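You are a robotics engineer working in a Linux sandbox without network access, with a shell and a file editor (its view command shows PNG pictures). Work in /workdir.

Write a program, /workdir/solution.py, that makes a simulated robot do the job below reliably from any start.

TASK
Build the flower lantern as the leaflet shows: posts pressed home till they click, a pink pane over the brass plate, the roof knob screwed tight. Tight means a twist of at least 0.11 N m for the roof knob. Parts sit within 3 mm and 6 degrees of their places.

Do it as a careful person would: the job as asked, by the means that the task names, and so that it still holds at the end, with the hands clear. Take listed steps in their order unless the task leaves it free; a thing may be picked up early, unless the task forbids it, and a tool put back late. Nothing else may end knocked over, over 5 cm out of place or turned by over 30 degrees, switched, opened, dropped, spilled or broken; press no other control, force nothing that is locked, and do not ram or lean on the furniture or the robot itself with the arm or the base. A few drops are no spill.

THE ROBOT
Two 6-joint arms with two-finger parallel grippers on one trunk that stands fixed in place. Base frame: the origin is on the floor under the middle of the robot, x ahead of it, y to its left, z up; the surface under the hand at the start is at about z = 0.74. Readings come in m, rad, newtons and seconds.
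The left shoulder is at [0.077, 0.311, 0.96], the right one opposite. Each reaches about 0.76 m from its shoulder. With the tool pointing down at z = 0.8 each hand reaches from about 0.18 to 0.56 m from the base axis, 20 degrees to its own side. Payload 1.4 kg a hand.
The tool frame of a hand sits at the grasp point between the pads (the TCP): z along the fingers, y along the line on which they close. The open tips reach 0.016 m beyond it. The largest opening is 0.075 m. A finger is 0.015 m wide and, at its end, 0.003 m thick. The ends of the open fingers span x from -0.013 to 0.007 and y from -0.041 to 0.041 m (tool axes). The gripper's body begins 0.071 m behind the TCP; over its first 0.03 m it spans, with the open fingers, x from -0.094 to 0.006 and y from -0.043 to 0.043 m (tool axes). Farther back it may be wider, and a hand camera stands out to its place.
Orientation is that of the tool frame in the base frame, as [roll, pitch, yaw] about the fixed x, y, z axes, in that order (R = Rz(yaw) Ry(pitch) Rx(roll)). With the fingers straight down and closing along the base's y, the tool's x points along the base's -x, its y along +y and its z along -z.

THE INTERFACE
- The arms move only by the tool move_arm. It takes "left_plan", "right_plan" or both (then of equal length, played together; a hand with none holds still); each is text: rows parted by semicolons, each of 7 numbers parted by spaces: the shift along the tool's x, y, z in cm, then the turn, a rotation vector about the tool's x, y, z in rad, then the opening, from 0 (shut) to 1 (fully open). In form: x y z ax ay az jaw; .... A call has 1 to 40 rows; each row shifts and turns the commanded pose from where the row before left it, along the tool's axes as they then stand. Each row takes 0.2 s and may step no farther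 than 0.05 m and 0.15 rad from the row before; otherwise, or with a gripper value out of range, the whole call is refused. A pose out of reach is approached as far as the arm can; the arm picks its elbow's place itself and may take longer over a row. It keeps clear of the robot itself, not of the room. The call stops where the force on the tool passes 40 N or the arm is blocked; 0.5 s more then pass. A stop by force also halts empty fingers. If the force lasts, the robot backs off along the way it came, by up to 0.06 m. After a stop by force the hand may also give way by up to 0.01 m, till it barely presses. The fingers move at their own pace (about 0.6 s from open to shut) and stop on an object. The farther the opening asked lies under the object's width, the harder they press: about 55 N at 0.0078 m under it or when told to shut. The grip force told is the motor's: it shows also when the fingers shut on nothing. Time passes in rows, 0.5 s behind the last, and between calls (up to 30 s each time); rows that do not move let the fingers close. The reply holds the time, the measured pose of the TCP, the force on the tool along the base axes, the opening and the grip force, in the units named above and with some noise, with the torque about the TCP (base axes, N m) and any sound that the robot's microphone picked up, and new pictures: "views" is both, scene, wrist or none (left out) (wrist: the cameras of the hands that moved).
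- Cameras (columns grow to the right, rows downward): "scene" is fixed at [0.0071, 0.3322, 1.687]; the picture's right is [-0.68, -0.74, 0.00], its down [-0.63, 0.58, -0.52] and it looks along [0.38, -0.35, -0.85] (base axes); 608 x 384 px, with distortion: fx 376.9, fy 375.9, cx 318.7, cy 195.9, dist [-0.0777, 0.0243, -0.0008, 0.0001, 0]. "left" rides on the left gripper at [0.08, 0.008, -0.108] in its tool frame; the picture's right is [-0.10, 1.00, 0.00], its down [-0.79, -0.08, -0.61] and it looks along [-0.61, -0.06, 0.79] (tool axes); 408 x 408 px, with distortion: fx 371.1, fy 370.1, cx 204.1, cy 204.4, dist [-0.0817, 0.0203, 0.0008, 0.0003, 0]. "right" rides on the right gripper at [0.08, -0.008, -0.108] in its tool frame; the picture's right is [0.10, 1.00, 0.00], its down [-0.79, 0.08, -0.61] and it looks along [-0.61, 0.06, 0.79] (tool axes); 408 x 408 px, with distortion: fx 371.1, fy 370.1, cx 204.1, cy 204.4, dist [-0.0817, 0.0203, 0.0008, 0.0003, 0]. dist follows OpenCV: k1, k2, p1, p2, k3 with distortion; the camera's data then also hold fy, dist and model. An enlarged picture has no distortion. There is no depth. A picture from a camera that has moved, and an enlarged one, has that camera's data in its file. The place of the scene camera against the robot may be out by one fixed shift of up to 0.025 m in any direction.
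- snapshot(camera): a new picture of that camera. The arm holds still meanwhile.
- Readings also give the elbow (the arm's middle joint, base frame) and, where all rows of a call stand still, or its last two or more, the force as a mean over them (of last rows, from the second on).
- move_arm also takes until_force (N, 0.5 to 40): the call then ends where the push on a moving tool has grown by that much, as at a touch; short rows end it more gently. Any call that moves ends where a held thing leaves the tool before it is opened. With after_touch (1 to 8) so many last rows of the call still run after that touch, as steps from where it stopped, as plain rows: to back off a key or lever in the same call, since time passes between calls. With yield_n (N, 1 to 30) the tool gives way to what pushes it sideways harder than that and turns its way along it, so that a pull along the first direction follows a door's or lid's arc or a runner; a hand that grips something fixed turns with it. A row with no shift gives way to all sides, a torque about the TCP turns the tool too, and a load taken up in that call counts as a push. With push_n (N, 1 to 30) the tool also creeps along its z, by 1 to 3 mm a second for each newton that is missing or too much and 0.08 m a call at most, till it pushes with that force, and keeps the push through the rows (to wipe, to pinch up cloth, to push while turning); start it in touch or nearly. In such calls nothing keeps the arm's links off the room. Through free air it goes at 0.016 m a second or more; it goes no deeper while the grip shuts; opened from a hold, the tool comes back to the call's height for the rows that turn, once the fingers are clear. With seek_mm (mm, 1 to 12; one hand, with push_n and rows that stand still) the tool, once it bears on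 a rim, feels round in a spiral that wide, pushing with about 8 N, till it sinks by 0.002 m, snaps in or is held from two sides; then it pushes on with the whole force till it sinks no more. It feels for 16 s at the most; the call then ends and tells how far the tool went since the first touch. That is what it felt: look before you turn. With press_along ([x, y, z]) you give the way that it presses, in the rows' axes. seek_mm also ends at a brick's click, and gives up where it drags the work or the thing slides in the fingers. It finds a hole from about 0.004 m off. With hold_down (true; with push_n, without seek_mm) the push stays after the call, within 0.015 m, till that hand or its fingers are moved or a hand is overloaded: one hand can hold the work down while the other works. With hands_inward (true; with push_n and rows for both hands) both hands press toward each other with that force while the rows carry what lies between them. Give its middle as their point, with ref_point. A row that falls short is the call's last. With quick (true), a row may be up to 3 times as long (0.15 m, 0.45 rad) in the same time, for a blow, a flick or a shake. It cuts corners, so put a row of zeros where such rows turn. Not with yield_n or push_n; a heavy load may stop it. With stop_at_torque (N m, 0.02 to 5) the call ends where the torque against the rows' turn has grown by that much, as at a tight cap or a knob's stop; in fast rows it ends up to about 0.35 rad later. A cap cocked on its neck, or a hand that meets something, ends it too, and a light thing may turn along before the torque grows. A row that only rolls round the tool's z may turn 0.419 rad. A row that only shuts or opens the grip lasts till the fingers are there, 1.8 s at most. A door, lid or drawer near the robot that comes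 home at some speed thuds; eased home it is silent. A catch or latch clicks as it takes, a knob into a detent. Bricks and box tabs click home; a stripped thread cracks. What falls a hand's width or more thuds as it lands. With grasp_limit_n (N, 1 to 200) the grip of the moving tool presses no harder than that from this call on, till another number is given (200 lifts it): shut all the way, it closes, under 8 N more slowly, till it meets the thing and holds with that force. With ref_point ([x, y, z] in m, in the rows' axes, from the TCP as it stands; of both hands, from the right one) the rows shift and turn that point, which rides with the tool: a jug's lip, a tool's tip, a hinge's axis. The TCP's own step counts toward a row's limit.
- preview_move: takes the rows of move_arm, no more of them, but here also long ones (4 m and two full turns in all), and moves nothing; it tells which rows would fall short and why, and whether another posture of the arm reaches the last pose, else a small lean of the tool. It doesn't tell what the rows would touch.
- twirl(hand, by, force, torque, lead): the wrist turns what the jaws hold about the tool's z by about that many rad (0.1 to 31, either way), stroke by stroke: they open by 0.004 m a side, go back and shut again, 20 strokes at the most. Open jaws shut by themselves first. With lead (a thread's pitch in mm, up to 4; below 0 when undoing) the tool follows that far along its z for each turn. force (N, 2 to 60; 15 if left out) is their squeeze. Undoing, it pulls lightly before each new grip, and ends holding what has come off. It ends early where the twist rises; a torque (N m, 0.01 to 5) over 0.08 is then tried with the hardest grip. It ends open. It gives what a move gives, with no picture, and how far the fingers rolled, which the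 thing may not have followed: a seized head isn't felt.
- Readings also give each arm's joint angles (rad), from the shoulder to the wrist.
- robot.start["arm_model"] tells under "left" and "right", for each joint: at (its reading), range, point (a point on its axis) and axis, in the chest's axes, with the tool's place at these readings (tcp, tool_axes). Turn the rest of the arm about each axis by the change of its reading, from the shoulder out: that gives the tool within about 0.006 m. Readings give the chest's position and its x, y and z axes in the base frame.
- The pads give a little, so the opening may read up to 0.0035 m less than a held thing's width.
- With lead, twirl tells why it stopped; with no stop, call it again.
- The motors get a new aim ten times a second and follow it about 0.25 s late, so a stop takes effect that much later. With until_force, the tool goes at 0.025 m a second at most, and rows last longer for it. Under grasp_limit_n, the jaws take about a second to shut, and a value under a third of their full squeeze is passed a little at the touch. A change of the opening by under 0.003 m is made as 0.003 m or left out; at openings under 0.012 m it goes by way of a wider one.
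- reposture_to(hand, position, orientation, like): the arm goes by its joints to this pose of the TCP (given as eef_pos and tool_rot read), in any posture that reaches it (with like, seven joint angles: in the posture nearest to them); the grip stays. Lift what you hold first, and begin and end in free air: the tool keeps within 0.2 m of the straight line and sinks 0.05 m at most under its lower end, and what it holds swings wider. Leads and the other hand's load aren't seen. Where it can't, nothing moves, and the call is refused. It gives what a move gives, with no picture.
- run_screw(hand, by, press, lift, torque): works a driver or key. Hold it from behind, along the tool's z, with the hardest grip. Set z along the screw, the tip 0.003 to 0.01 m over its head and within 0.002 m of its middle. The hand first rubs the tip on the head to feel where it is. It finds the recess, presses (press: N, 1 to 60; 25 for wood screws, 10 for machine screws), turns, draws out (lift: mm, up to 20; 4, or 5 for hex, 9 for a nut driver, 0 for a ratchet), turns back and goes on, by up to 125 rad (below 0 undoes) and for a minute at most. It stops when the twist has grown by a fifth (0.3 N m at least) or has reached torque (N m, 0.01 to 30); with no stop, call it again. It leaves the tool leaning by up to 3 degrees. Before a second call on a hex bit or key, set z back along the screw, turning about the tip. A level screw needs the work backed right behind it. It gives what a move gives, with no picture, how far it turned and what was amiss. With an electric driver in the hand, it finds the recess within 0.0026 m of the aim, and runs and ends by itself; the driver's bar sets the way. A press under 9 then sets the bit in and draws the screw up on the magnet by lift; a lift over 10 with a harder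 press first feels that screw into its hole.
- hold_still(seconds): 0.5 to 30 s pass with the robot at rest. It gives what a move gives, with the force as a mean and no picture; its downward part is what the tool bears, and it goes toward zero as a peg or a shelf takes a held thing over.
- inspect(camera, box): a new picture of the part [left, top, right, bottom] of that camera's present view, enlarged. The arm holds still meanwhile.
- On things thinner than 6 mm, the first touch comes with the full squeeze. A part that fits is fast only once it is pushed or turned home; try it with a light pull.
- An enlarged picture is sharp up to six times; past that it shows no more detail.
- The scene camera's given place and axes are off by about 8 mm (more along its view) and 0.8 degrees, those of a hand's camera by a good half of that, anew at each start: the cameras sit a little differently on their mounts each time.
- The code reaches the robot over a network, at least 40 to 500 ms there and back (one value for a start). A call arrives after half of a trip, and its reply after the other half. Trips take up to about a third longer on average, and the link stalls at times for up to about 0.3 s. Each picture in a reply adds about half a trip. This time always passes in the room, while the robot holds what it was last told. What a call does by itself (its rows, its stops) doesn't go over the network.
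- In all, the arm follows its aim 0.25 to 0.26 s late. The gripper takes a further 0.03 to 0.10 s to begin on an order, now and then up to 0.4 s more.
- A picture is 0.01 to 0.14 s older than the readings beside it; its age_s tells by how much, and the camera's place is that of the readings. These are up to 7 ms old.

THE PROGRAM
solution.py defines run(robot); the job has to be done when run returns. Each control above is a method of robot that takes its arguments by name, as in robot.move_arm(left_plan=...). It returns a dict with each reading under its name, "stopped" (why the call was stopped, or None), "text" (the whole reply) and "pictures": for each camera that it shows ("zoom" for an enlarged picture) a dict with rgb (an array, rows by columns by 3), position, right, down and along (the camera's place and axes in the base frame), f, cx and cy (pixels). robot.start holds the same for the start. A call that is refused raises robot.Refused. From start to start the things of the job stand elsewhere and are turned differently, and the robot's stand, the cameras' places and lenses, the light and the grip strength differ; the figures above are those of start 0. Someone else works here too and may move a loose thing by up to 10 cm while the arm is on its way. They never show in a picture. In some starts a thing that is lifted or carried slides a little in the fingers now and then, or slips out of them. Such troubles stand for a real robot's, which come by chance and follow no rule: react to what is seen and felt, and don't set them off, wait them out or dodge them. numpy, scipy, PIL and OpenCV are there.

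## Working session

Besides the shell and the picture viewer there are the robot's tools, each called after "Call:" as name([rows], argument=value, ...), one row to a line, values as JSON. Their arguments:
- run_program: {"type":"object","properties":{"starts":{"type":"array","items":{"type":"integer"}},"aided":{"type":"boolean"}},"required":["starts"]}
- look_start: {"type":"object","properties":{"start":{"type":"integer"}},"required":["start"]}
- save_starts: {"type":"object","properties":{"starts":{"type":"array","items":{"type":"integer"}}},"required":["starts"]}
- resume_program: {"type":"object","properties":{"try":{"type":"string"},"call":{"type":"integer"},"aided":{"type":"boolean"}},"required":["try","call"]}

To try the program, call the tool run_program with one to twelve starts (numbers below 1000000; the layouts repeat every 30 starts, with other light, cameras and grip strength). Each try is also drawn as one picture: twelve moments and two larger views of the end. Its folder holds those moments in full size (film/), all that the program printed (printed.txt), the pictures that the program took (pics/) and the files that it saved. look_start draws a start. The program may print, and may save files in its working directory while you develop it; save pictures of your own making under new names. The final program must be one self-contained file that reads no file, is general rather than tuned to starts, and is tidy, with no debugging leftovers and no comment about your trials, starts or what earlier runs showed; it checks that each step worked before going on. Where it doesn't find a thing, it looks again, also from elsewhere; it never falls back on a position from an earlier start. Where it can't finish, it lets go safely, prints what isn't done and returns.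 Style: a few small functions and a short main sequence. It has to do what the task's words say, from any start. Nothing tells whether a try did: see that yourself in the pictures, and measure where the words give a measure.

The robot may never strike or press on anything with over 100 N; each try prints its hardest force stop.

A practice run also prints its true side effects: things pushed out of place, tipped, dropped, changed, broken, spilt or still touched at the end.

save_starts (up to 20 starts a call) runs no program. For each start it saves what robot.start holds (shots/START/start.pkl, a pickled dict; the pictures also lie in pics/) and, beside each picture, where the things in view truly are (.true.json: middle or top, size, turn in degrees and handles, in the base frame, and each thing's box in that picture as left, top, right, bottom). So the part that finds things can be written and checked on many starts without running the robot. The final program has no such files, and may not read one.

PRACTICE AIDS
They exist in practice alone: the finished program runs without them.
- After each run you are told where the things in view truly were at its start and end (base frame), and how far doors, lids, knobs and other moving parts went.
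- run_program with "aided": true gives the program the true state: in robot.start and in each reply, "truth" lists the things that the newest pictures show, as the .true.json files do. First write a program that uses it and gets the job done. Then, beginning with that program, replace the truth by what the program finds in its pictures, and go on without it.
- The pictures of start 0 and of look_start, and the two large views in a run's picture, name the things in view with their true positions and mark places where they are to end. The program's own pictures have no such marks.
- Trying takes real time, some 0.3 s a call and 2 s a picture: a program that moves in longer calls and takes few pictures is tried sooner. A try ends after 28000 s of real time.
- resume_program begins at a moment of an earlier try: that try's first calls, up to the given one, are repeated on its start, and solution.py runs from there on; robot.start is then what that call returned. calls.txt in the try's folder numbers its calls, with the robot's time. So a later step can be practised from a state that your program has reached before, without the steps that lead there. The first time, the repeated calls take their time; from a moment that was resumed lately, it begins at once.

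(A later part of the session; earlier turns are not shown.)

View /workdir/v/a.png

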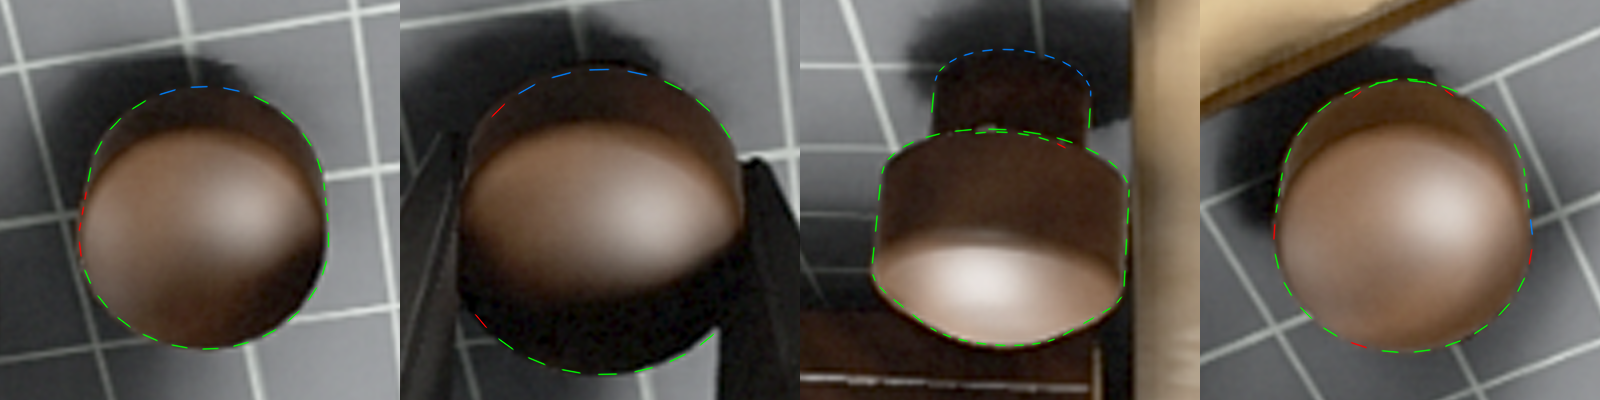

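```bash
cd /workdir; wc -l src/*.py dev/*.py; cat src/a_geom.py src/b_shape.py
```

```text
    87 src/a_geom.py
   110 src/b_shape.py
   151 src/c_kit.py
   172 src/d_vision.py
    66 src/e_grid.py
   109 src/f_chain.py
   113 src/g_arm.py
    88 src/h_parts.py
    96 src/i_world.py
   180 src/k_plan.py
   265 src/m_handle.py
     5 dev/build.py
     7 dev/calls.py
    51 dev/common.py
   128 dev/dbg.py
     6 dev/ed.py
    42 dev/fake.py
    44 dev/kin.py
    23 dev/lay.py
    27 dev/lib0.py
    57 dev/models0.py
    13 dev/mont.py
    12 dev/plot.py
    25 dev/resid.py
    24 dev/t1.py
    27 dev/t10.py
    17 dev/t11.py
    17 dev/t12.py
    61 dev/t13.py
    14 dev/t14.py
    20 dev/t15.py
    13 dev/t16.py
     8 dev/t17.py
    13 dev/t18.py
    14 dev/t19.py
    22 dev/t2.py
     3 dev/t20.py
    19 dev/t21.py
    15 dev/t22.py
     5 dev/t23.py
    12 dev/t24.py
     8 dev/t25.py
    20 dev/t3.py
    15 dev/t4.py
    22 dev/t5.py
    12 dev/t6.py
    26 dev/t7.py
    23 dev/t8.py
    27 dev/t9.py
    17 dev/tr.py
     8 dev/tru.py
    17 dev/x1.py
    12 dev/x10.py
     9 dev/x11.py
    24 dev/x2.py
    24 dev/x3.py
     9 dev/x4.py
    10 dev/x5.py
    33 dev/x6.py
     8 dev/x7.py
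    25 dev/x8.py
    17 dev/x9.py
  2547 total
import math
from contextlib import suppress
from functools import cache

import cv2
import numpy as np
from scipy.linalg import block_diag
from scipy.ndimage import gaussian_filter1d
from scipy.optimize import linprog
from scipy.spatial import ConvexHull
from scipy.spatial.transform import Rotation

MM, DEG, GAMMA = 0.001, np.pi / 180, 2.2
EX, EY, EZ = np.eye(3)


class Trouble(Exception):
    """A step did not work."""


class NoWay(Trouble):
    """No arm can make a move."""


class Lost(Trouble):
    """A part is not where it was thought to be."""


# ---------------------------------------------------------------- geometry

def turn(vector):
    return cv2.Rodrigues(np.array(vector, float))[0]


def turn_vector(R):
    return Rotation.from_matrix(R[:3, :3]).as_rotvec()


def pose(position=(0, 0, 0), R=np.eye(3)):
    T = np.eye(4)
    T[:3, :3], T[:3, 3] = R, position
    return T


def upright(x, y, z=0.0, yaw=0.0):
    return pose([x, y, z], turn(yaw * EZ))


def inv(T):
    return pose(-T[:3, :3].T @ T[:3, 3], T[:3, :3].T)


def apply(T, points):
    return np.asarray(points, float) @ T[:3, :3].T + T[:3, 3]


def moved(T, shift):
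    return pose(T[:3, 3] + shift, T[:3, :3])


def nudge(step):
    """The pose of a small step: three shifts, then a rotation vector."""
    return pose(step[:3], turn(step[3:]))


def step_of(T):
    return np.r_[T[:3, 3], turn_vector(T)]


def unit(v):
    return v / np.maximum(np.linalg.norm(v, axis=-1, keepdims=True), 1e-12)


def spread(shift_mm, turn_deg):
    return np.r_[np.broadcast_to(shift_mm, 3) * MM, np.broadcast_to(turn_deg, 3) * DEG]


def yaw_of(T):
    return np.arctan2(T[1, 0] - T[0, 1], T[0, 0] + T[1, 1])


def lean_of(T):
    return np.arccos(np.clip(T[2, 2], -1, 1))


def wrap(angle, period):
    return (angle + period / 2) % period - period / 2


# ---------------------------------------------------------------- shapes of the things

CREASE, OUTLINE, CORNER, RULING = range(4)
SQUARE = np.array([[1.0, 1], [-1, 1], [-1, -1], [1, -1]])
ROUND = np.array([[np.cos(a), np.sin(a)] for a in np.arange(24) * np.pi / 12])


class Shape:
    """Short pieces of a thing's edges, and convex blocks that hide what is behind them. Built in mm."""

    def __init__(self):
        self.rows, self.blocks = [], []

    def line(self, a, b, face1=EZ, face2=EZ, kind=CREASE, piece=6):
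        a, b = np.array(a, float), np.array(b, float)
        n = max(1, round(np.linalg.norm(b - a) / piece))
        for i in range(n):
            middle = a + (b - a) * (i + 0.5) / n
            self.rows.append(np.r_[middle * MM, (b - a) / (2 * n) * MM, face1, face2, kind])

    def surface(self, outline, profile, at=(0, 0), piece=6, smooth=False):
        """Sweeps a profile of (half width, height) round an outline; the material is on the profile's left."""
        rings = [np.c_[outline * width + at, np.full(len(outline), z)] for width, z in profile]
        faces = [unit(np.cross(np.roll(a + b, -1, 0) - a - b, b - a)) for a, b in zip(rings, rings[1:])]
        for i in range(len(outline)):
            for k, face in enumerate(faces):
                if abs(face[i, 2]) < 0.99:
                    kind = CREASE if len(outline) == 4 else OUTLINE
                    self.line(rings[k][i], rings[k + 1][i], face[i - 1], face[i], kind, piece)
            j = (i + 1) % len(outline)
            for k in range(1, len(faces)):
                one, two = faces[k - 1][i], faces[k][i]
                bulges = one @ (rings[k + 1][i] - rings[k][i]) < 0
                kind = OUTLINE if smooth or one @ two > 0.87 else CREASE if bulges else CORNER
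                self.line(rings[k][i], rings[k][j], one, two, kind, piece)

    def block(self, outline, low, high, at=(0, 0)):
        outline = outline[::3] if len(outline) > 12 else outline
        a, b = (np.c_[outline * width + at, np.full(len(outline), z)] * MM for width, z in (low, high))
        normals = np.r_[unit(np.cross(np.roll(a + b, -1, 0) - a - b, b - a)), [-EZ, EZ]]
        self.blocks.append((normals, (normals * np.r_[a, a[:1], b[:1]]).sum(1)))

    def solid(self, outline, profile, at=(0, 0), piece=6, smooth=False):
        self.surface(outline, [(0, profile[0][1])] + profile + [(0, profile[-1][1])], at, piece, smooth)
        for low, high in zip(profile, profile[1:]):
            if high[1] > low[1]:
                self.block(outline, low, high, at)

    def hole(self, outline, width, z, at=(0, 0), piece=6, face=EZ):
        ring = np.c_[outline * width + at, np.full(len(outline), z)]
        for a, b in zip(ring, np.roll(ring, -1, 0)):
            self.line(a, b, face, face, piece=piece)

    def hull(self, points):
        planes = np.unique(ConvexHull(np.array(points) * MM).equations.round(6), axis=0)
        self.blocks.append((planes[:, :3], -planes[:, 3]))

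    def done(self):
        rows = np.array(self.rows).reshape(-1, 13)
        self.middle, self.half, self.face1, self.face2 = (rows[:, i:i + 3] for i in (0, 3, 6, 9))
        self.kind = rows[:, 12].astype(int)
        self.normals = np.concatenate([np.zeros((0, 3))] + [normals for normals, _ in self.blocks])
        self.offsets = np.concatenate([[]] + [offsets for _, offsets in self.blocks])
        self.firsts = np.cumsum([0] + [len(offsets) for _, offsets in self.blocks])[:-1]
        self.radius = np.linalg.norm(self.middle, axis=1).max() if len(rows) else np.inf
        return self


class Thing:
    """A shape at a pose, given in the board's frame or in that of its holder."""

    def __init__(self, shape, local, holder=None, name=""):
        self.shape, self.local, self.holder, self.name = shape, local, holder, name

    @property
    def T(self):
        return self.holder.T @ self.local if self.holder else self.local

    def chain(self):
        return [self] + (self.holder.chain() if self.holder else [])


def hidden(eye, points, things, shrink=0.4 * MM):
    """Which of the points lie behind a block of one of the things, seen from the eye."""
    covered = np.zeros(len(points), bool)
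    for thing in things:
        shape, back = thing.shape, inv(thing.T)
        if not shape.blocks:
            continue
        origin = apply(back, eye)
        slope = (apply(back, points) - origin) @ shape.normals.T + 1e-12
        crossing = (shape.offsets - shrink - shape.normals @ origin) / slope
        enter = np.maximum.reduceat(np.where(slope < 0, crossing, 0), shape.firsts, axis=1)
        leave = np.minimum.reduceat(np.where(slope > 0, crossing, 1), shape.firsts, axis=1)
        covered |= (np.maximum(enter, 0) < np.minimum(leave, 1)).any(1)
    return covered


def clearance(points, radii, things, enough=0.03):
    """The least room between balls round the points and the blocks of the things."""
    room, middle = enough, points.mean(0)
    extent = (np.linalg.norm(points - middle, axis=1) + radii).max()
    for thing in things:
        shape, T = thing.shape, thing.T
        if math.dist(middle, T[:3, 3]) < extent + shape.radius + room:
            gaps = apply(inv(T), points) @ shape.normals.T - shape.offsets
            room = min(room, (np.maximum.reduceat(gaps, shape.firsts, axis=1).min(1) - radii).min())
    return room
```

```bash
cd /workdir; cat src/c_kit.py src/d_vision.py
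```

```text
# The board's frame has its origin on the mat, midway between the two racks, x away from the robot.
GRID, GRID_START = 20 * MM, np.array([-185.15, -360.15]) * MM
MAT_MIDDLE, MAT_HALF, MAT_THICK = np.array([-45, 0]) * MM, np.array([150, 380]) * MM, 8 * MM
DECK, PITCH = 24 * MM, 45 * MM


def board_shape():
    s = Shape()
    for i in range(15):
        for j in range(37):
            corner = np.r_[GRID_START / MM + [20 * i, 20 * j], 0.1]
            for way in [EX] * (i < 14) + [EY] * (j < 36):
                s.line(corner + 3 * way, corner + 17 * way, kind=RULING, piece=20)
    s.solid(SQUARE * MAT_HALF / MM, [(1, -8), (1, 0)], MAT_MIDDLE / MM, piece=15)
    s.solid(SQUARE * [20, 112], [(1, 0), (1, 14)], (60, 240), piece=9)
    s.solid(SQUARE * [48, 108], [(1, 0), (1, 17.7)], (43.2, -240.2), piece=9)
    return s.done()


def base_shape():
    s = Shape()
    s.solid(SQUARE, [(65.8, 0), (65.8, 24)])
    for corner in SQUARE * PITCH / MM:
        s.hole(SQUARE, 10.75, 24, corner, piece=4)
    s.surface(ROUND, [(40, 24), (28.1, 24), (28.1, 30.2), (22.7, 30.2), (22.7, 24)], piece=9)
    s.block(ROUND, (28.1, 24), (28.1, 30))
    return s.done()


def cup_shape():
    s = Shape()
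    s.solid(ROUND, [(20, 0), (22, 2), (22, 20)], piece=9)
    s.hole(ROUND, 20.2, 20)
    return s.done()


def candle_shape():
    s = Shape()
    s.solid(ROUND, [(16.5, 0), (18, 1.5), (18, 44)], piece=9)
    s.solid(ROUND[::3], [(2.2, 45), (3.8, 51), (1.2, 61)], piece=9)
    return s.done()


def post_shape():
    s = Shape()
    for quarter in range(4):
        R = turn(quarter * np.pi / 2 * EZ)
        top = np.array([[9.9, -9.9, 110], [9.9, -2.5, 110], [6, -2.5, 110], [6, 2.5, 110], [9.9, 2.5, 110],
                        [9.9, 9.9, 110]]) @ R.T
        for a, b in zip(top, top[1:]):
            s.line(a, b, piece=4)
        for corner, face, low in ((top[1], EX, 10), (top[4], EX, 10), (top[5], EY, 2)):
            s.line([*corner[:2], low], corner, R @ EX, R @ face, piece=8)
        s.line(top[0] - 108 * EZ, top[5] - 108 * EZ, R @ EX, -EZ, piece=4)
    s.block(SQUARE, (9.9, 0), (9.9, 110))
    s.solid(ROUND[::2], [(4, 110), (4, 116.2), (2.3, 118)])
    return s.done()


def pane_shape():
    s = Shape()
    s.solid(SQUARE * [38, 1.5], [(1, 0), (1, 98)])
    return s.done()


def frame_shape():
    s = Shape()
    s.surface(SQUARE, [(32, 0), (60.8, 0), (60.8, 11), (32, 11), (32, 0), (60.8, 0)])
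    for corner in SQUARE * PITCH / MM:
        s.hole(ROUND[::2], 5.2, 11, corner)
    for half, middle in (([14.4, 60.8], [46.4, 0]), ([60.8, 14.4], [0, 46.4])):
        for side in (-1, 1):
            s.block(SQUARE * half, (1, 0), (1, 11), side * np.array(middle))
    return s.done()


def roof_shape():
    s = Shape()
    s.solid(SQUARE, [(31, 0), (31, 7)], piece=15)
    s.solid(SQUARE, [(65.8, 7), (65.8, 11), (17, 41.8)])
    s.solid(ROUND, [(13.9, 41.8), (13.9, 61.6)])
    s.solid(ROUND[::2], [(3, 61.6), (3, 68.3), (2, 70)])
    return s.done()


def knob_shape():
    s = Shape()
    s.solid(ROUND, [(9, 0), (9, 10), (14, 12.3), (14, 23.7), (8.5, 28)], piece=4, smooth=True)
    s.hole(ROUND[::2], 3.5, 0, face=-EZ)
    return s.done()


def room_shape():
    """The table, and a leaning wall where the leaflet stands."""
    s = Shape()
    s.block(SQUARE, (2000, -100), (2000, -8))
    s.hull([[x, y, z] for x, z in ((172, -8), (245, 265), (400, -8), (400, 265)) for y in (-450, 450)])
    return s.done()


def stand_shape():
    """The robot's own stand and shoulders, in the robot's frame, with the margin that its arms keep from them."""
    s = Shape()
    s.block(SQUARE * [163, 500], (1, 600), (1, 857))
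    s.block(SQUARE * [120, 380], (1, 857), (1, 1000))
    return s.done()


# Along a finger: height in the tool's z, the x of its sloping edge, and its thickness.
FINGER = np.array([(16, -8, 3), (-11, -31, 7.5), (-36, -54, 18), (-60, -94, 30)])


def finger_outline():
    """The open fingers' outline as their own camera sees it, in the tool's frame."""
    s, toward = Shape(), unit(EX - EZ)
    for side in (-1, 1):
        corners = np.array([[7, 55.4, -36], [7, 44.9, -10.7], [7, 40.2, 16], [7, 37.5, 16], [-6.8, 37.75, 16],
                            [-43.3, 39.5, -26]]) * [1, side, 1]
        for a, b in zip(corners, corners[1:]):
            s.line(a, b, toward, toward, piece=3.5)
    return s.done()


def hand_shape(opening):
    """The hand as blocks that hide things, a little larger than it is."""
    s = Shape()
    for side in (-1, 1):
        for levels in zip(FINGER, FINGER[1:]):
            s.hull([[x, side * (opening / MM / 2 + y), z + 1.5] for z, back, thick in levels
                    for x in (8.5, back - 2) for y in (-1, thick + 2)])
    s.block(SQUARE * [54, 57], (1, -101), (1, -58), (-44, 0))
    s.block(SQUARE, (34, -260), (34, -101), (-44, 0))
    return s.done()


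def hand_balls():
    """Balls that cover the shut hand: x, y, z, radius, and the side to which the ball goes as the hand opens."""
    balls = []
    for z in np.r_[16:-12:-4, -12:-61:-8]:
        back, thick = (np.interp(-z, -FINGER[:, 0], FINGER[:, i]) for i in (1, 2))
        balls += [[x, side * y, z, 0, side] for x in np.linspace(7, back, int((7 - back) / 7) + 2)
                  for y in (0, thick) for side in (-1, 1)]
    balls += [[x, y, z, 17, 0] for x in np.linspace(-84, -4, 6) for y in np.linspace(-42, 42, 6) for z in (-75, -95)]
    balls += [[-44, 0, z, 38, 0] for z in range(-125, -226, -25)]
    balls += [[x, 0, -116, 12, 0] for x in range(0, 71, 14)] + [[87, 0, -117, 26, 0]]
    return np.array(balls) * [MM, MM, MM, MM, 1]


HAND_BALLS = hand_balls()


# ---------------------------------------------------------------- fitting shapes to pictures

class View(Thing):
    """A picture and the pose of its camera."""

    def __init__(self, picture, local, holder=None):
        super().__init__(None, local, holder)
        self.rgb = np.asarray(picture["rgb"], np.float32)
        self.light = self.rgb ** GAMMA
        self.focal = np.array([picture["f"], picture.get("fy", picture["f"])])
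        self.centre = np.array([picture["cx"], picture["cy"]])
        self.dist = np.array(picture.get("dist", np.zeros(5)), float)
        self.size = np.array(self.rgb.shape[1::-1])

    def pixels(self, local):
        xy = np.clip(local[..., :2] / np.maximum(local[..., 2:], 1e-3), -1.5, 1.5)
        x, y = xy[..., 0], xy[..., 1]
        k1, k2, p1, p2 = self.dist[:4]
        r2 = x * x + y * y
        radial = 1 + r2 * (k1 + r2 * k2)
        bent = [x * radial + 2 * p1 * x * y + p2 * (r2 + 2 * x * x), y * radial + 2 * p2 * x * y + p1 * (r2 + 2 * y * y)]
        return np.stack(bent, -1) * self.focal + self.centre

    def project(self, points):
        return self.pixels(apply(inv(self.T), points))

    def rays(self, pixels):
        """Directions of the pixels in the camera's axes."""
        plain = (np.asarray(pixels, float).reshape(-1, 1, 2) - self.centre) / self.focal
        xy = cv2.undistortPoints(plain, np.eye(3), self.dist).reshape(-1, 2)
        return np.c_[xy, np.ones(len(xy))]

    def inside(self, pixels, margin=3):
        return np.all((pixels > margin) & (pixels < self.size - 1 - margin), -1)

    def colours(self, pixels, image=None):
        grid = pixels.reshape(-1, pixels.shape[-2], 2).astype(np.float32)
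        values = cv2.remap(self.rgb if image is None else image, grid, None, cv2.INTER_LINEAR,
                           borderMode=cv2.BORDER_REPLICATE)
        return values.reshape(pixels.shape[:-1] + values.shape[2:])

    def clear(self, hands):
        """A picture that is 1 where the hands leave the view free."""
        columns, rows = np.meshgrid(*(np.arange(2, size, 4) for size in self.size))
        reach = apply(self.T, 0.16 * self.rays(np.dstack([columns, rows])))
        free = ~hidden(self.T[:3, 3], reach, hands).reshape(rows.shape)
        return cv2.resize(free.astype(np.float32), tuple(self.size))

    def visible(self, thing, others):
        """Indices of the thing's edge pieces that this camera should see."""
        shape, T, eye = thing.shape, thing.T, self.T[:3, 3]
        toward = unit(apply(inv(T), eye) - shape.middle)
        a, b = (toward * shape.face1).sum(1), (toward * shape.face2).sum(1)
        facing = np.select([shape.kind == OUTLINE, shape.kind == CORNER],
                           [a * b < 0, np.minimum(a, b) > 0.05], np.maximum(a, b) > 0)
        points = apply(T, shape.middle)
        ahead = (points - eye) @ self.T[:3, 2] > 0.03
        index = np.flatnonzero(facing & ahead & self.inside(self.project(points)))
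        for end in (-0.7, 0.7):
            if len(index):
                index = index[~hidden(eye, apply(T, shape.middle[index] + end * shape.half[index]), others)]
        return index


class Edges:
    """The edges that a picture shows near the places where a thing's edge pieces are expected."""

    def __init__(self, view, thing, others, radius):
        index = view.visible(thing, others)
        shape = thing.shape
        a, b = (view.project(apply(thing.T, shape.middle[index] + s * shape.half[index])) for s in (-1, 1))
        long_enough = np.linalg.norm(b - a, axis=1) > 1.5
        self.view, self.thing, self.radius, self.index = view, thing, radius, index[long_enough]
        self.points, half = shape.middle[self.index], (b - a)[long_enough] / 2
        self.ruling = shape.kind[self.index] == RULING
        self.normal = unit(half[:, ::-1] * [-1, 1])
        self.origin = view.project(apply(thing.T, self.points))
        self.weight = np.minimum(1, np.linalg.norm(half, axis=1) / 3)
        self.miss = np.full(len(self.index), np.inf)
        if len(self.index):
            self.search(half, radius)

    def search(self, half, radius):
        across = np.arange(-radius - 3, radius + 3.1, 0.5)
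        along = np.linspace(-0.7, 0.7, 5)
        grid = (self.origin[:, None, None] + along[:, None, None] * half[:, None, None]
                + across[:, None] * self.normal[:, None, None])
        profile = self.view.colours(grid, self.view.light).mean(1)
        level = GAMMA * (gaussian_filter1d(profile.mean(2), 4, axis=1) + 25 ** GAMMA)
        step = np.linalg.norm(gaussian_filter1d(profile, 1.3, axis=1, order=1), axis=2)
        ridge = -5 * gaussian_filter1d(profile.mean(2), 2.2, axis=1, order=2)
        response = np.where(self.ruling[:, None], ridge, step)
        left, top, right = response[:, :-2], response[:, 1:-1], response[:, 2:]
        peak = (top > left) & (top >= right) & (np.abs(across[1:-1]) <= radius)
        strength = np.where(peak, top / level[:, 1:-1], 0)
        place = across[1:-1] + 0.25 * (right - left) / np.maximum(2 * top - left - right, 1e-6)
        best = np.argsort(-strength, 1)[:, :4]
        self.places = np.take_along_axis(place, best, 1)
        self.sure = np.clip((np.take_along_axis(strength, best, 1) - 0.015) / 0.05, 0, 1)

    def equations(self, scale):
        """Rows, misses and weights of the pieces for a small motion of the thing in the board's frame."""
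        view, world = self.view, apply(self.thing.T, self.points)
        local = apply(inv(view.T), world)
        offset = ((view.pixels(local) - self.origin) * self.normal).sum(1)
        misses = self.places - offset[:, None]
        votes = self.sure / (1 + (misses / scale) ** 2) ** 2
        pick = np.arange(len(votes)), votes.argmax(1)
        self.miss = np.where(self.sure[pick] > 0.1, misses[pick], np.inf)
        gain = self.normal * view.focal / local[:, 2:]
        push = np.c_[gain, -(gain * local[:, :2]).sum(1) / local[:, 2]] @ view.T[:3, :3].T
        return np.c_[push, np.cross(world, push)], misses[pick], votes[pick] * self.weight


class Fit:
    """Adjusts poses till things lie on the pictures' edges.

    `free` maps each thing or camera that may move to how far it may be off: six deviations or their covariance.
    """

    def __init__(self, free, others=()):
        self.nodes, self.others, self.edges = list(free), others, []
        self.expected = [node.local.copy() for node in free]
        self.prior = block_diag(*(np.linalg.inv(doubt) if doubt.ndim > 1 else np.diag(doubt ** -2)
                                  for doubt in free.values()))

    def refine(self, views, things, radii, anchors=()):
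        """Looks for the things' edges within each radius in turn; the anchors are in their places already."""
        others = list(dict.fromkeys([*things, *anchors, *self.others]))
        for radius in radii:
            found = [Edges(view, thing, others, min(radius, 3) if thing in anchors else radius)
                     for view in views for thing in [*things, *anchors]]
            self.edges = [edges for edges in found if len(edges.index)]
            for narrowing in np.geomspace(0.7, 0.2, 5):
                self.improve(narrowing)
        return self

    def undo(self):
        for node, local in zip(self.nodes, self.expected):
            node.local = local

    def improve(self, narrowing):
        astray = np.concatenate([step_of(inv(local) @ node.local) for node, local in zip(self.nodes, self.expected)])
        H, g = self.prior, -self.prior @ astray
        for edges in self.edges:
            scale = max(0.7, narrowing * edges.radius)
            rows, misses, weights = edges.equations(scale)
            J = np.zeros((len(rows), len(g)))
            for i, node in enumerate(self.nodes):
                sign = (node in edges.thing.chain()) - (node in edges.view.chain())
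                R, p = node.T[:3, :3], node.T[:3, 3]
                J[:, 6 * i:6 * i + 6] = sign * np.c_[rows[:, :3] @ R, (rows[:, 3:] - np.cross(p, rows[:, :3])) @ R]
            weights = weights / max(1.0, scale) ** 2
            H, g = H + J.T @ (weights[:, None] * J), g + J.T @ (weights * misses)
        self.covariance = np.linalg.inv(H)
        for node, step in zip(self.nodes, (self.covariance @ g).reshape(-1, 6)):
            node.local = node.local @ nudge(step)

    def doubt(self, node):
        i = 6 * self.nodes.index(node)
        return self.covariance[i:i + 6, i:i + 6]

    def support(self, *things):
        """How many of the things' pieces lie on an edge, and how many were looked for."""
        hits = [np.abs(edges.miss) < 1 for edges in self.edges if edges.thing in things]
        return sum(int(hit.sum()) for hit in hits), sum(len(hit) for hit in hits)

    def share(self, *things):
        hits, sought = self.support(*things)
        return hits / (sought + 3)
```

```bash
cd /workdir; cat src/e_grid.py src/f_chain.py src/g_arm.py src/h_parts.py
```

```text
def ruled_lines(view, others):
    """Pixels on the mat's thin pale lines, and the way that the line runs at each."""
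    grey = np.log(view.rgb.mean(2) + 20)
    thin = cv2.morphologyEx(cv2.GaussianBlur(grey, (0, 0), 0.7), cv2.MORPH_TOPHAT, np.ones((7, 7)))
    ground = cv2.medianBlur(view.rgb.astype(np.uint8), 9).astype(np.float32)
    dull = (np.ptp(ground, axis=2) < 0.25 * ground.max(2)) & (ground.max(2) > 30) & (ground.max(2) < 200)
    gx, gy = (cv2.Sobel(thin, cv2.CV_32F, *order) for order in ((1, 0), (0, 1)))
    xx, yy, xy = (cv2.GaussianBlur(a, (0, 0), 2) for a in (gx * gx, gy * gy, gx * gy))
    straight = np.hypot(xx - yy, 2 * xy) > 0.6 * (xx + yy)
    rows, columns = np.nonzero((thin > 0.08) & dull & straight & (view.clear(others) > 0.5))
    across = 0.5 * np.arctan2(2 * xy, xx - yy)[rows, columns]
    return np.c_[columns, rows], np.c_[-np.sin(across), np.cos(across)]


def on_level(T, rays, height=0.0):
    """Where the rays of a camera at pose T meet a level plane."""
    rays = rays @ T[:3, :3].T
    return T[:3, 3] + rays * (T[2, 3] - height) / np.maximum(-rays[:, 2:], 0.05)


def pose_over_grid(view, others):
    """The camera's pose from the mat's lines alone, up to whole squares: first from a small patch, then from all."""
    pixels, ways = ruled_lines(view, others)
    if len(pixels) < 400:
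        return None
    T, rays = view.T, view.rays(pixels)
    points = on_level(T, rays)
    axis = np.abs(on_level(T, view.rays(pixels + ways)) - points)[:, :2].argmin(1)
    pick, distance = (np.arange(len(axis)), axis), np.linalg.norm(points - np.median(points, 0), axis=1)
    waves = np.exp(2j * np.pi * (points[pick] - GRID_START[axis]) / GRID - (distance / 0.05) ** 2)
    T = moved(T, [*(-np.angle(waves[axis == i].sum()) / (2 * np.pi) * GRID for i in (0, 1)), 0])
    for radius in np.geomspace(0.04, 0.4, 16):
        points = on_level(T, rays)
        reach, miss = points - T[:3, 3], wrap(GRID_START[axis] - points[pick], GRID)
        normal = np.eye(3)[axis] - np.outer(reach[pick] / reach[:, 2], EZ)
        J = np.c_[normal, np.cross(reach, normal)]
        weight = np.exp(-(distance / radius) ** 2) / (1 + (miss / 0.003) ** 2) ** 2 / 0.005 ** 2
        step = np.linalg.solve(J.T @ (weight[:, None] * J) + np.diag(spread([30, 30, 8], 2) ** -2), J.T @ (weight * miss))
        T = pose(T[:3, 3] + step[:3], turn(step[3:]) @ T[:3, :3])
    return T


def edge_field(view):
    """Per pixel, how surely an edge passes, as a vector at twice its normal's angle. The mat's lines are left out."""
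    image = cv2.GaussianBlur(np.log(cv2.morphologyEx(view.rgb, cv2.MORPH_OPEN, np.ones((4, 4))) + 25), (0, 0), 0.8)
    gx, gy = (cv2.Sobel(image, cv2.CV_32F, *order, scale=1 / 8) for order in ((1, 0), (0, 1)))
    xx, yy, xy = (cv2.GaussianBlur(a.sum(2), (0, 0), 1.5) for a in (gx * gx, gy * gy, gx * gy))
    return np.dstack([xx - yy, 2 * xy]) / (xx + yy + 0.002)[..., None]


def edge_scores(view, shape, T, shifts, others, most=400):
    """For the shape at pose T plus each shift: its pieces' summed agreement with the picture, and their number."""
    field, index = edge_field(view), np.flatnonzero(shape.kind != RULING)
    index = index[::1 + len(index) // most]
    points = apply(T, shape.middle[index]) + shifts[:, None]
    toward = view.T[:3, 3] - points
    a, b = ((toward * (face[index] @ T[:3, :3].T)).sum(2) for face in (shape.face1, shape.face2))
    facing = np.select([shape.kind[index] == OUTLINE, shape.kind[index] == CORNER],
                       [a * b < 0, np.minimum(a, b) > 0], np.maximum(a, b) > 0)
    pixels = view.project(points)
    way = unit(view.project(points + shape.half[index] @ T[:3, :3].T) - pixels)
    counted = facing * view.inside(pixels) * view.colours(pixels, view.clear(others))
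    doubled = np.dstack([way[..., 1] ** 2 - way[..., 0] ** 2, -2 * way[..., 0] * way[..., 1]])
    return (counted * (view.colours(pixels, field) * doubled).sum(2)).sum(1), counted.sum(1)


# ---------------------------------------------------------------- the arms

JOINTS, OPEN = [0, 1, 3, 4, 5, 6], 0.075


def hand_pose(position, yaw, tilt):
    """Fingers down, then tilted forward about the closing line, then turned about the vertical."""
    return pose(position, turn(yaw * EZ) @ turn(-tilt * EY) @ np.diag([-1.0, 1, -1]))


class Chain:
    """The joints of one arm, in the robot's frame."""

    def __init__(self, start, side):
        model = start["arm_model"][side]
        chest = pose(start["chest position"], Rotation.from_matrix(np.transpose(start["chest axes"])).as_matrix())
        self.zero, self.range = np.array(model["at"])[JOINTS], np.array(model["range"])[JOINTS]
        self.points = apply(chest, np.array(model["point"])[JOINTS])
        self.axes = unit(np.array(model["axis"])[JOINTS] @ chest[:3, :3].T)
        self.tool = chest @ pose(model["tcp"], Rotation.from_matrix(np.transpose(model["tool_axes"])).as_matrix())
        self.usable = self.range + [0.05, -0.05]
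        self.usable[2, 0] = 0.48

    def forward(self, angles):
        """The tool's pose, and a point on each joint's axis with that axis."""
        R, shift, points, axes = np.eye(3), np.zeros(3), np.empty((6, 3)), np.empty((6, 3))
        for i, angle in enumerate(angles - self.zero):
            points[i], axes[i] = R @ self.points[i] + shift, R @ self.axes[i]
            R = R @ turn(self.axes[i] * angle)
            shift = points[i] - R @ self.points[i]
        return pose(shift, R) @ self.tool, points, axes

    def solve(self, goal, errors=0):
        """Joint angles, well inside their ranges, for a pose of the tool, and how far they fall short of it."""
        toward = goal[:2, 3] - 0.17 * goal[:2, 2] - 0.04 * goal[:2, 0] - self.points[0, :2]
        angles = np.array([np.arctan2(toward[1], toward[0]) * self.axes[0, 2], 0.6, 1.4, 0.8, 1.57, 0])
        for _ in range(25):
            T, points, axes = self.forward(angles + errors)
            miss = np.r_[goal[:3, 3] - T[:3, 3], 0.2 * cv2.Rodrigues(goal[:3, :3] @ T[:3, :3].T)[0].ravel()]
            if np.linalg.norm(miss) < 0.3 * MM:
                break
            J = np.c_[np.cross(axes, T[:3, 3] - points), 0.2 * axes].T
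            step = J.T @ np.linalg.solve(J @ J.T + 2e-5 * np.eye(6), miss)
            before, angles = angles, np.clip(angles + step * min(1, 0.7 / np.abs(step).max()), *self.usable.T)
            if np.abs(angles - before).max() < 2e-4:
                break
        return angles, np.linalg.norm(miss)


class Calibration:
    """A Kalman filter for where the tool truly is on the board, given the motors' readings.

    Its state: the joints' zero errors (6), their play (6), the sag of three joints under the arm's weight (3),
    an offset of the tool (6) and an offset of the board (6).
    """
    PLAY = np.array([0.12, 0.08, 0.08, 0.15, 0.25, 0.25]) * DEG

    def __init__(self, chain, board):
        self.chain, self.board, self.state = chain, board, np.zeros(27)
        self.P = np.diag(np.r_[np.array([0.6, 0.8, 0.8, 2, 2, 3.5]) * DEG, self.PLAY, [1 * DEG] * 3,
                               spread(1.5, 0.5), spread([150, 250, 10], [0.2, 0.2, 3])] ** 2)

    def errors(self, angles, state):
        """How far the joints truly stand from their readings."""
        T, points, axes = self.chain.forward(angles)
        weights = np.array([points[1] + points[2], points[2] + points[3], points[4] + T[:3, 3]]) / 2
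        load = [np.cross(weights[i:] - points[i + 1], -EZ).sum(0) @ axes[i + 1] for i in range(3)]
        return state[:6] + state[6:12] + np.r_[0, 1.3 * state[12:15] * load, 0, 0]

    def predict(self, angles, reading, state=None):
        state = self.state if state is None else state
        true, read = (self.chain.forward(a)[0] for a in (angles + self.errors(angles, state), angles))
        return nudge(state[21:]) @ self.board @ true @ inv(read) @ reading @ nudge(state[15:21])

    @property
    def robot_on_board(self):
        return nudge(self.state[21:]) @ self.board

    def slopes(self, angles, reading):
        back = inv(self.predict(angles, reading))
        return np.array([step_of(back @ self.predict(angles, reading, self.state + 1e-5 * one))
                         for one in np.eye(27)]).T / 1e-5

    def covariance(self, angles, reading):
        H = self.slopes(angles, reading)
        return H @ self.P @ H.T + np.diag(spread(0.15, 0.04) ** 2)

    def adopt_board(self, other):
        self.state[21:] = other.state[21:]
        self.P[21:, 21:] = other.P[21:, 21:] + np.diag(spread(2, 0.2) ** 2)

    def travelled(self, change):
        kept = np.ones(27)
        kept[6:12] = np.exp(-np.abs(change) / (1.0 * DEG) - 0.05)
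        self.state, self.P = self.state * kept, self.P * np.outer(kept, kept)
        self.P[6:12, 6:12] += np.diag(self.PLAY ** 2 * (1 - kept[6:12] ** 2))

    def learn(self, angles, reading, seen, doubt):
        """Takes over a pose of the tool, with its covariance, that was fitted with this filter's as the prior."""
        before = self.state
        for _ in range(2):
            H = self.slopes(angles, reading)
            gain = self.P @ H.T @ np.linalg.inv(H @ self.P @ H.T + np.diag(spread(0.15, 0.04) ** 2))
            miss = step_of(inv(self.predict(angles, reading)) @ seen)
            self.state = before + gain @ (miss + H @ (self.state - before))
        kept = np.eye(27) - gain @ H
        self.P = kept @ self.P @ kept.T + gain @ (doubt + np.diag(spread(0.15, 0.04) ** 2)) @ gain.T


def camera_pose(picture):
    axes = np.c_[picture["right"], picture["down"], picture["along"]]
    return pose(picture["position"], Rotation.from_matrix(axes).as_matrix())


class Arm(Thing):
    """One arm. As a thing it is the hand, at its best known pose on the board."""

    def __init__(self, robot, side):
        super().__init__(None, np.eye(4), name=side)
        self.robot, self.side, self.sign = robot, side, 1 if side == "left" else -1
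        self.joints = Chain(robot.start, side)
        self.calibration = Calibration(self.joints, upright(-0.47, 0, -0.748))
        self.angles, self.jaw, self.held = np.array(robot.start[side + "_joint angles"])[JOINTS], OPEN, None
        self.home, self.located = hand_pose([0.25, self.sign * 0.42, 0.99], 0, 0), False
        self.read(robot.start)
        self.mount = inv(self.reading) @ camera_pose(robot.start["pictures"][side])

    def read(self, reply):
        side, angles = self.side, np.array(reply[self.side + "_joint angles"])[JOINTS]
        self.calibration.travelled(angles - self.angles)
        self.reply, self.angles = reply, angles
        self.reading = pose(reply[side + "_eef_pos"], Rotation.from_euler("xyz", reply[side + "_tool_rot"]).as_matrix())
        self.force, self.opening = np.array(reply[side + "_wrist_force"]), reply[side + "_opening"]
        self.shape = hand_shape(self.opening)
        self.local = self.calibration.predict(self.angles, self.reading)
        self.errors = self.calibration.errors(self.angles, self.calibration.state)

    def posture(self, T):
        """The joints' readings for a pose of the hand on the board, and how far the arm falls short of it."""
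        return self.joints.solve(inv(self.calibration.robot_on_board) @ T, self.errors)

    @property
    def shoulder(self):
        return apply(self.calibration.robot_on_board, self.joints.points[0])

    def reading_for(self, T):
        """What the motors have to read for the hand to be truly at that pose."""
        reading = self.reading @ inv(self.local) @ T
        return reading @ inv(self.calibration.predict(self.posture(T)[0], reading)) @ T

    def rows(self, start, end, stride=0.03, swing=0.11):
        shift, rotation = end[:3, 3] - start[:3, 3], turn_vector(inv(start) @ end)
        n = int(np.ceil(max(np.linalg.norm(shift) / stride, np.linalg.norm(rotation) / swing, 1e-3)))
        return [np.r_[100 * shift / n @ start[:3, :3] @ turn(rotation * i / n), rotation / n, self.jaw / OPEN]
                for i in range(n)]

    def still(self, count=1):
        return [np.r_[np.zeros(6), self.jaw / OPEN]] * count

    def send(self, rows, **options):
        """Plays the rows; returns why they were stopped, if they were."""
        for first in range(0, len(rows), 40):
            plan = "; ".join(" ".join(f"{value:.5f}" for value in row) for row in rows[first:first + 40])
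            self.read(self.robot.move_arm(**{self.side + "_plan": plan}, **options))
            if self.held and any(sound in str(self.reply.get("heard")) for sound in ("snap", "click")):
                self.held.clicked = True
            if self.held and self.jaw == 0 and self.dropped():
                raise Lost(f"the {self.held.name} slipped out of the fingers")
            if self.reply["stopped"]:
                break
        return self.reply["stopped"]

    def dropped(self):
        return "left the tool" in (self.reply["stopped"] or "") or self.opening < self.held.width - 8 * MM

    def go_by_readings(self, *readings, stride=0.03, **options):
        legs = zip((self.reading, *readings), readings)
        return self.send([row for leg in legs for row in self.rows(*leg, stride)] + self.still(), **options)

    def go(self, *goals, **options):
        return self.go_by_readings(*map(self.reading_for, goals), **options)

    def steer(self, goal, points=np.zeros((1, 3)), within=0.4 * MM):
        """Small corrections till the readings put the hand at the goal, as judged at points that ride with it."""
        for slack in np.linspace(1, 2, 9):
            off = apply(self.T, points) - apply(goal, points)
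            miss = step_of(inv(self.T) @ goal)
            if (np.abs(off) < slack * within * np.array([1, 1, 2.5])).all() and np.linalg.norm(miss[3:]) < slack * DEG:
                return
            self.go_by_readings(self.reading @ nudge(0.7 * miss))

    def grip(self, opening, **options):
        self.jaw = min(opening, OPEN)
        return self.send(self.still(), **options)

    def view(self):
        return View(self.robot.snapshot(camera=self.side)["pictures"][self.side], self.mount, self)

    def close_views(self, view, points, half=68):
        """Enlarged pictures round those of the points that the view shows."""
        pixels = view.project(points)
        middles = np.clip(pixels[view.inside(pixels, 0)], half, view.size - half).astype(int)
        boxes = [[int(edge) for edge in (*(middle - half), *(middle + half))] for middle in middles]
        return [View(self.robot.inspect(camera=self.side, box=box)["pictures"]["zoom"], self.mount, self) for box in boxes]

    def doubt(self):
        return self.calibration.covariance(self.angles, self.reading)

    def learn(self, fit):
        self.calibration.learn(self.angles, self.reading, self.local, fit.doubt(self))

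    def fit_mount(self, view):
        """Finds how the camera sits on the hand from the outline of the open fingers; tells whether it did."""
        picture = dict(rgb=np.clip(view.rgb, 30, 80), f=view.focal[0], fy=view.focal[1], cx=view.centre[0],
                       cy=view.centre[1], dist=view.dist)
        plain, fingers = View(picture, self.mount), Thing(finger_outline(), np.eye(4))
        fit = Fit({plain: spread(4, 0.4)}).refine([plain], [fingers], (32, 12, 4, 2))
        if fit.share(fingers) > 0.7:
            self.mount = view.local = plain.local
        return fit.share(fingers) > 0.7


# ---------------------------------------------------------------- the parts

TILTS = (10, 0, 20, 30, -10, 40, -20, 50, -30, 60, 70)


def hold(tilt, height, x=0, y=0, yaw=0, reach=7):
    """The hand's pose on a part, with the fingertips reaching beyond a point of it (mm and degrees)."""
    return hand_pose(np.array([x, y, height]) * MM, yaw * DEG, tilt * DEG) @ pose((reach - 16) * MM * EZ)


def holds(places, tilts=TILTS):
    """Holds at each tilt and place: how low on the part the fingertips come, then x, y and yaw."""
    return [hold(tilt, lowest + 7 * (np.cos(tilt * DEG) + abs(np.sin(tilt * DEG))), *place)
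            for tilt in tilts for lowest, *place in places]


def tipping_holds(height):
    """Holds with which a part can be laid down or stood up."""
    return [hold(tilt, height, reach=reach) for reach in (8, 4) for tilt in (50, -40, -50, 40, 140, -130, 130, -140)]


class Part(Thing):
    """A part of the kit. It looks the same after each of `turns` equal turns about its upright.

    It is `width` wide between the fingers, and its `foot` points go into its seat first (mm).
    """

    def __init__(self, name, shape, turns, width, holds, tipping=(), foot=((0, 0, 0),), local=None):
        super().__init__(shape, local, name=name)
        self.turns, self.width, self.foot = turns, width * MM, np.array(foot) * MM
        self.holds, self.tipping, self.clicked = holds, list(tipping), False

    def turned(self, T):
        return [T @ upright(0, 0, 0, 2 * np.pi * k / self.turns) for k in range(self.turns)]

    def nearest_turn(self, T):
        """Of the poses that look like T, the one that the part is turned most like."""
        yaw = yaw_of(inv(T) @ self.T)
        return T @ upright(0, 0, 0, yaw if self.turns > 4 else yaw - wrap(yaw, 2 * np.pi / self.turns))

    def doubt(self, shift, lean, twist):
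        return spread(shift, [*np.broadcast_to(lean, 2), 0.01 if self.turns > 4 else twist])

    def hand_to(self, holder):
        self.local, self.holder = inv(holder.T) @ self.T if holder else self.T, holder


class Seat(Thing):
    """A part's place, on another part or on the board, into which it goes down by `depth` (mm)."""

    def __init__(self, local, holder=None, depth=0):
        super().__init__(None, local, holder)
        self.depth = depth * MM


def kit():
    posts = [Part("post", post_shape(), 4, 20, holds([[56], [42], [72]]), tipping_holds(64),
                  local=upright(0.06, 0.15 + 0.06 * k)) for k in range(4)]
    panes = [Part("pane", pane_shape(), 2, 3, holds([[70, -8], [58, -18], [78], [82, 10]]),
                  foot=[[38, 0, 0], [-38, 0, 0]], local=upright(0.043, -0.15 - 0.06 * k)) for k in range(4)]
    base = Part("base", base_shape(), 1, 56, holds([[25.5, 0, 0, yaw] for yaw in (0, 30, -30, 60, -60)]), local=np.eye(4))
    cup = Part("cup", cup_shape(), 24, 44, holds([[8]]), tipping_holds(10))
    candle = Part("candle", candle_shape(), 24, 36, holds([[21]]), tipping_holds(30))
    frame = Part("frame", frame_shape(), 4, 29, holds([[2, 0, 46.4], [2, 0, -46.4]]), foot=[[45, 45, 0], [45, -45, 0]])
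    roof = Part("roof", roof_shape(), 4, 28, holds([[44, 0, 0, yaw] for yaw in (0, 30, -30)]))
    knob = Part("knob", knob_shape(), 24, 28, holds([[10]]), tipping_holds(18))
    return posts, panes, [base, cup, candle, frame, roof, knob]


def on_mat(points):
    return (np.abs(np.asarray(points)[..., :2] - MAT_MIDDLE) < MAT_HALF).all(-1)


def at_rest(shape, T):
    """The pose in which a shape, laid down at the level pose T, rests on the mat, on the table or across the step."""
    points = apply(T, shape.middle)
    low = points[points[:, 2] < points[:, 2].min() + 8 * MM]
    middle = points.mean(0)
    share = np.linspace(0.1, 1, 19)[:, None, None]
    level = low[low[:, 2] < low[:, 2].min() + 0.5 * MM]
    low = np.r_[low, (level.mean(0) + share * (level - level.mean(0))).reshape(-1, 3)]
    rise = np.where(on_mat(low), 0, -MAT_THICK) - low[:, 2]
    slope_x, slope_y, lift = linprog([0, 0, 1], np.c_[middle[:2] - low[:, :2], -np.ones(len(low))], -rise,
                                     bounds=[(-0.45, 0.45)] * 2 + [(None, None)]).x
    pivot = pose([*middle[:2], level[0, 2]])
    return moved(pivot @ pose(R=turn([slope_y, -slope_x, 0])) @ inv(pivot) @ T, lift * EZ)
```

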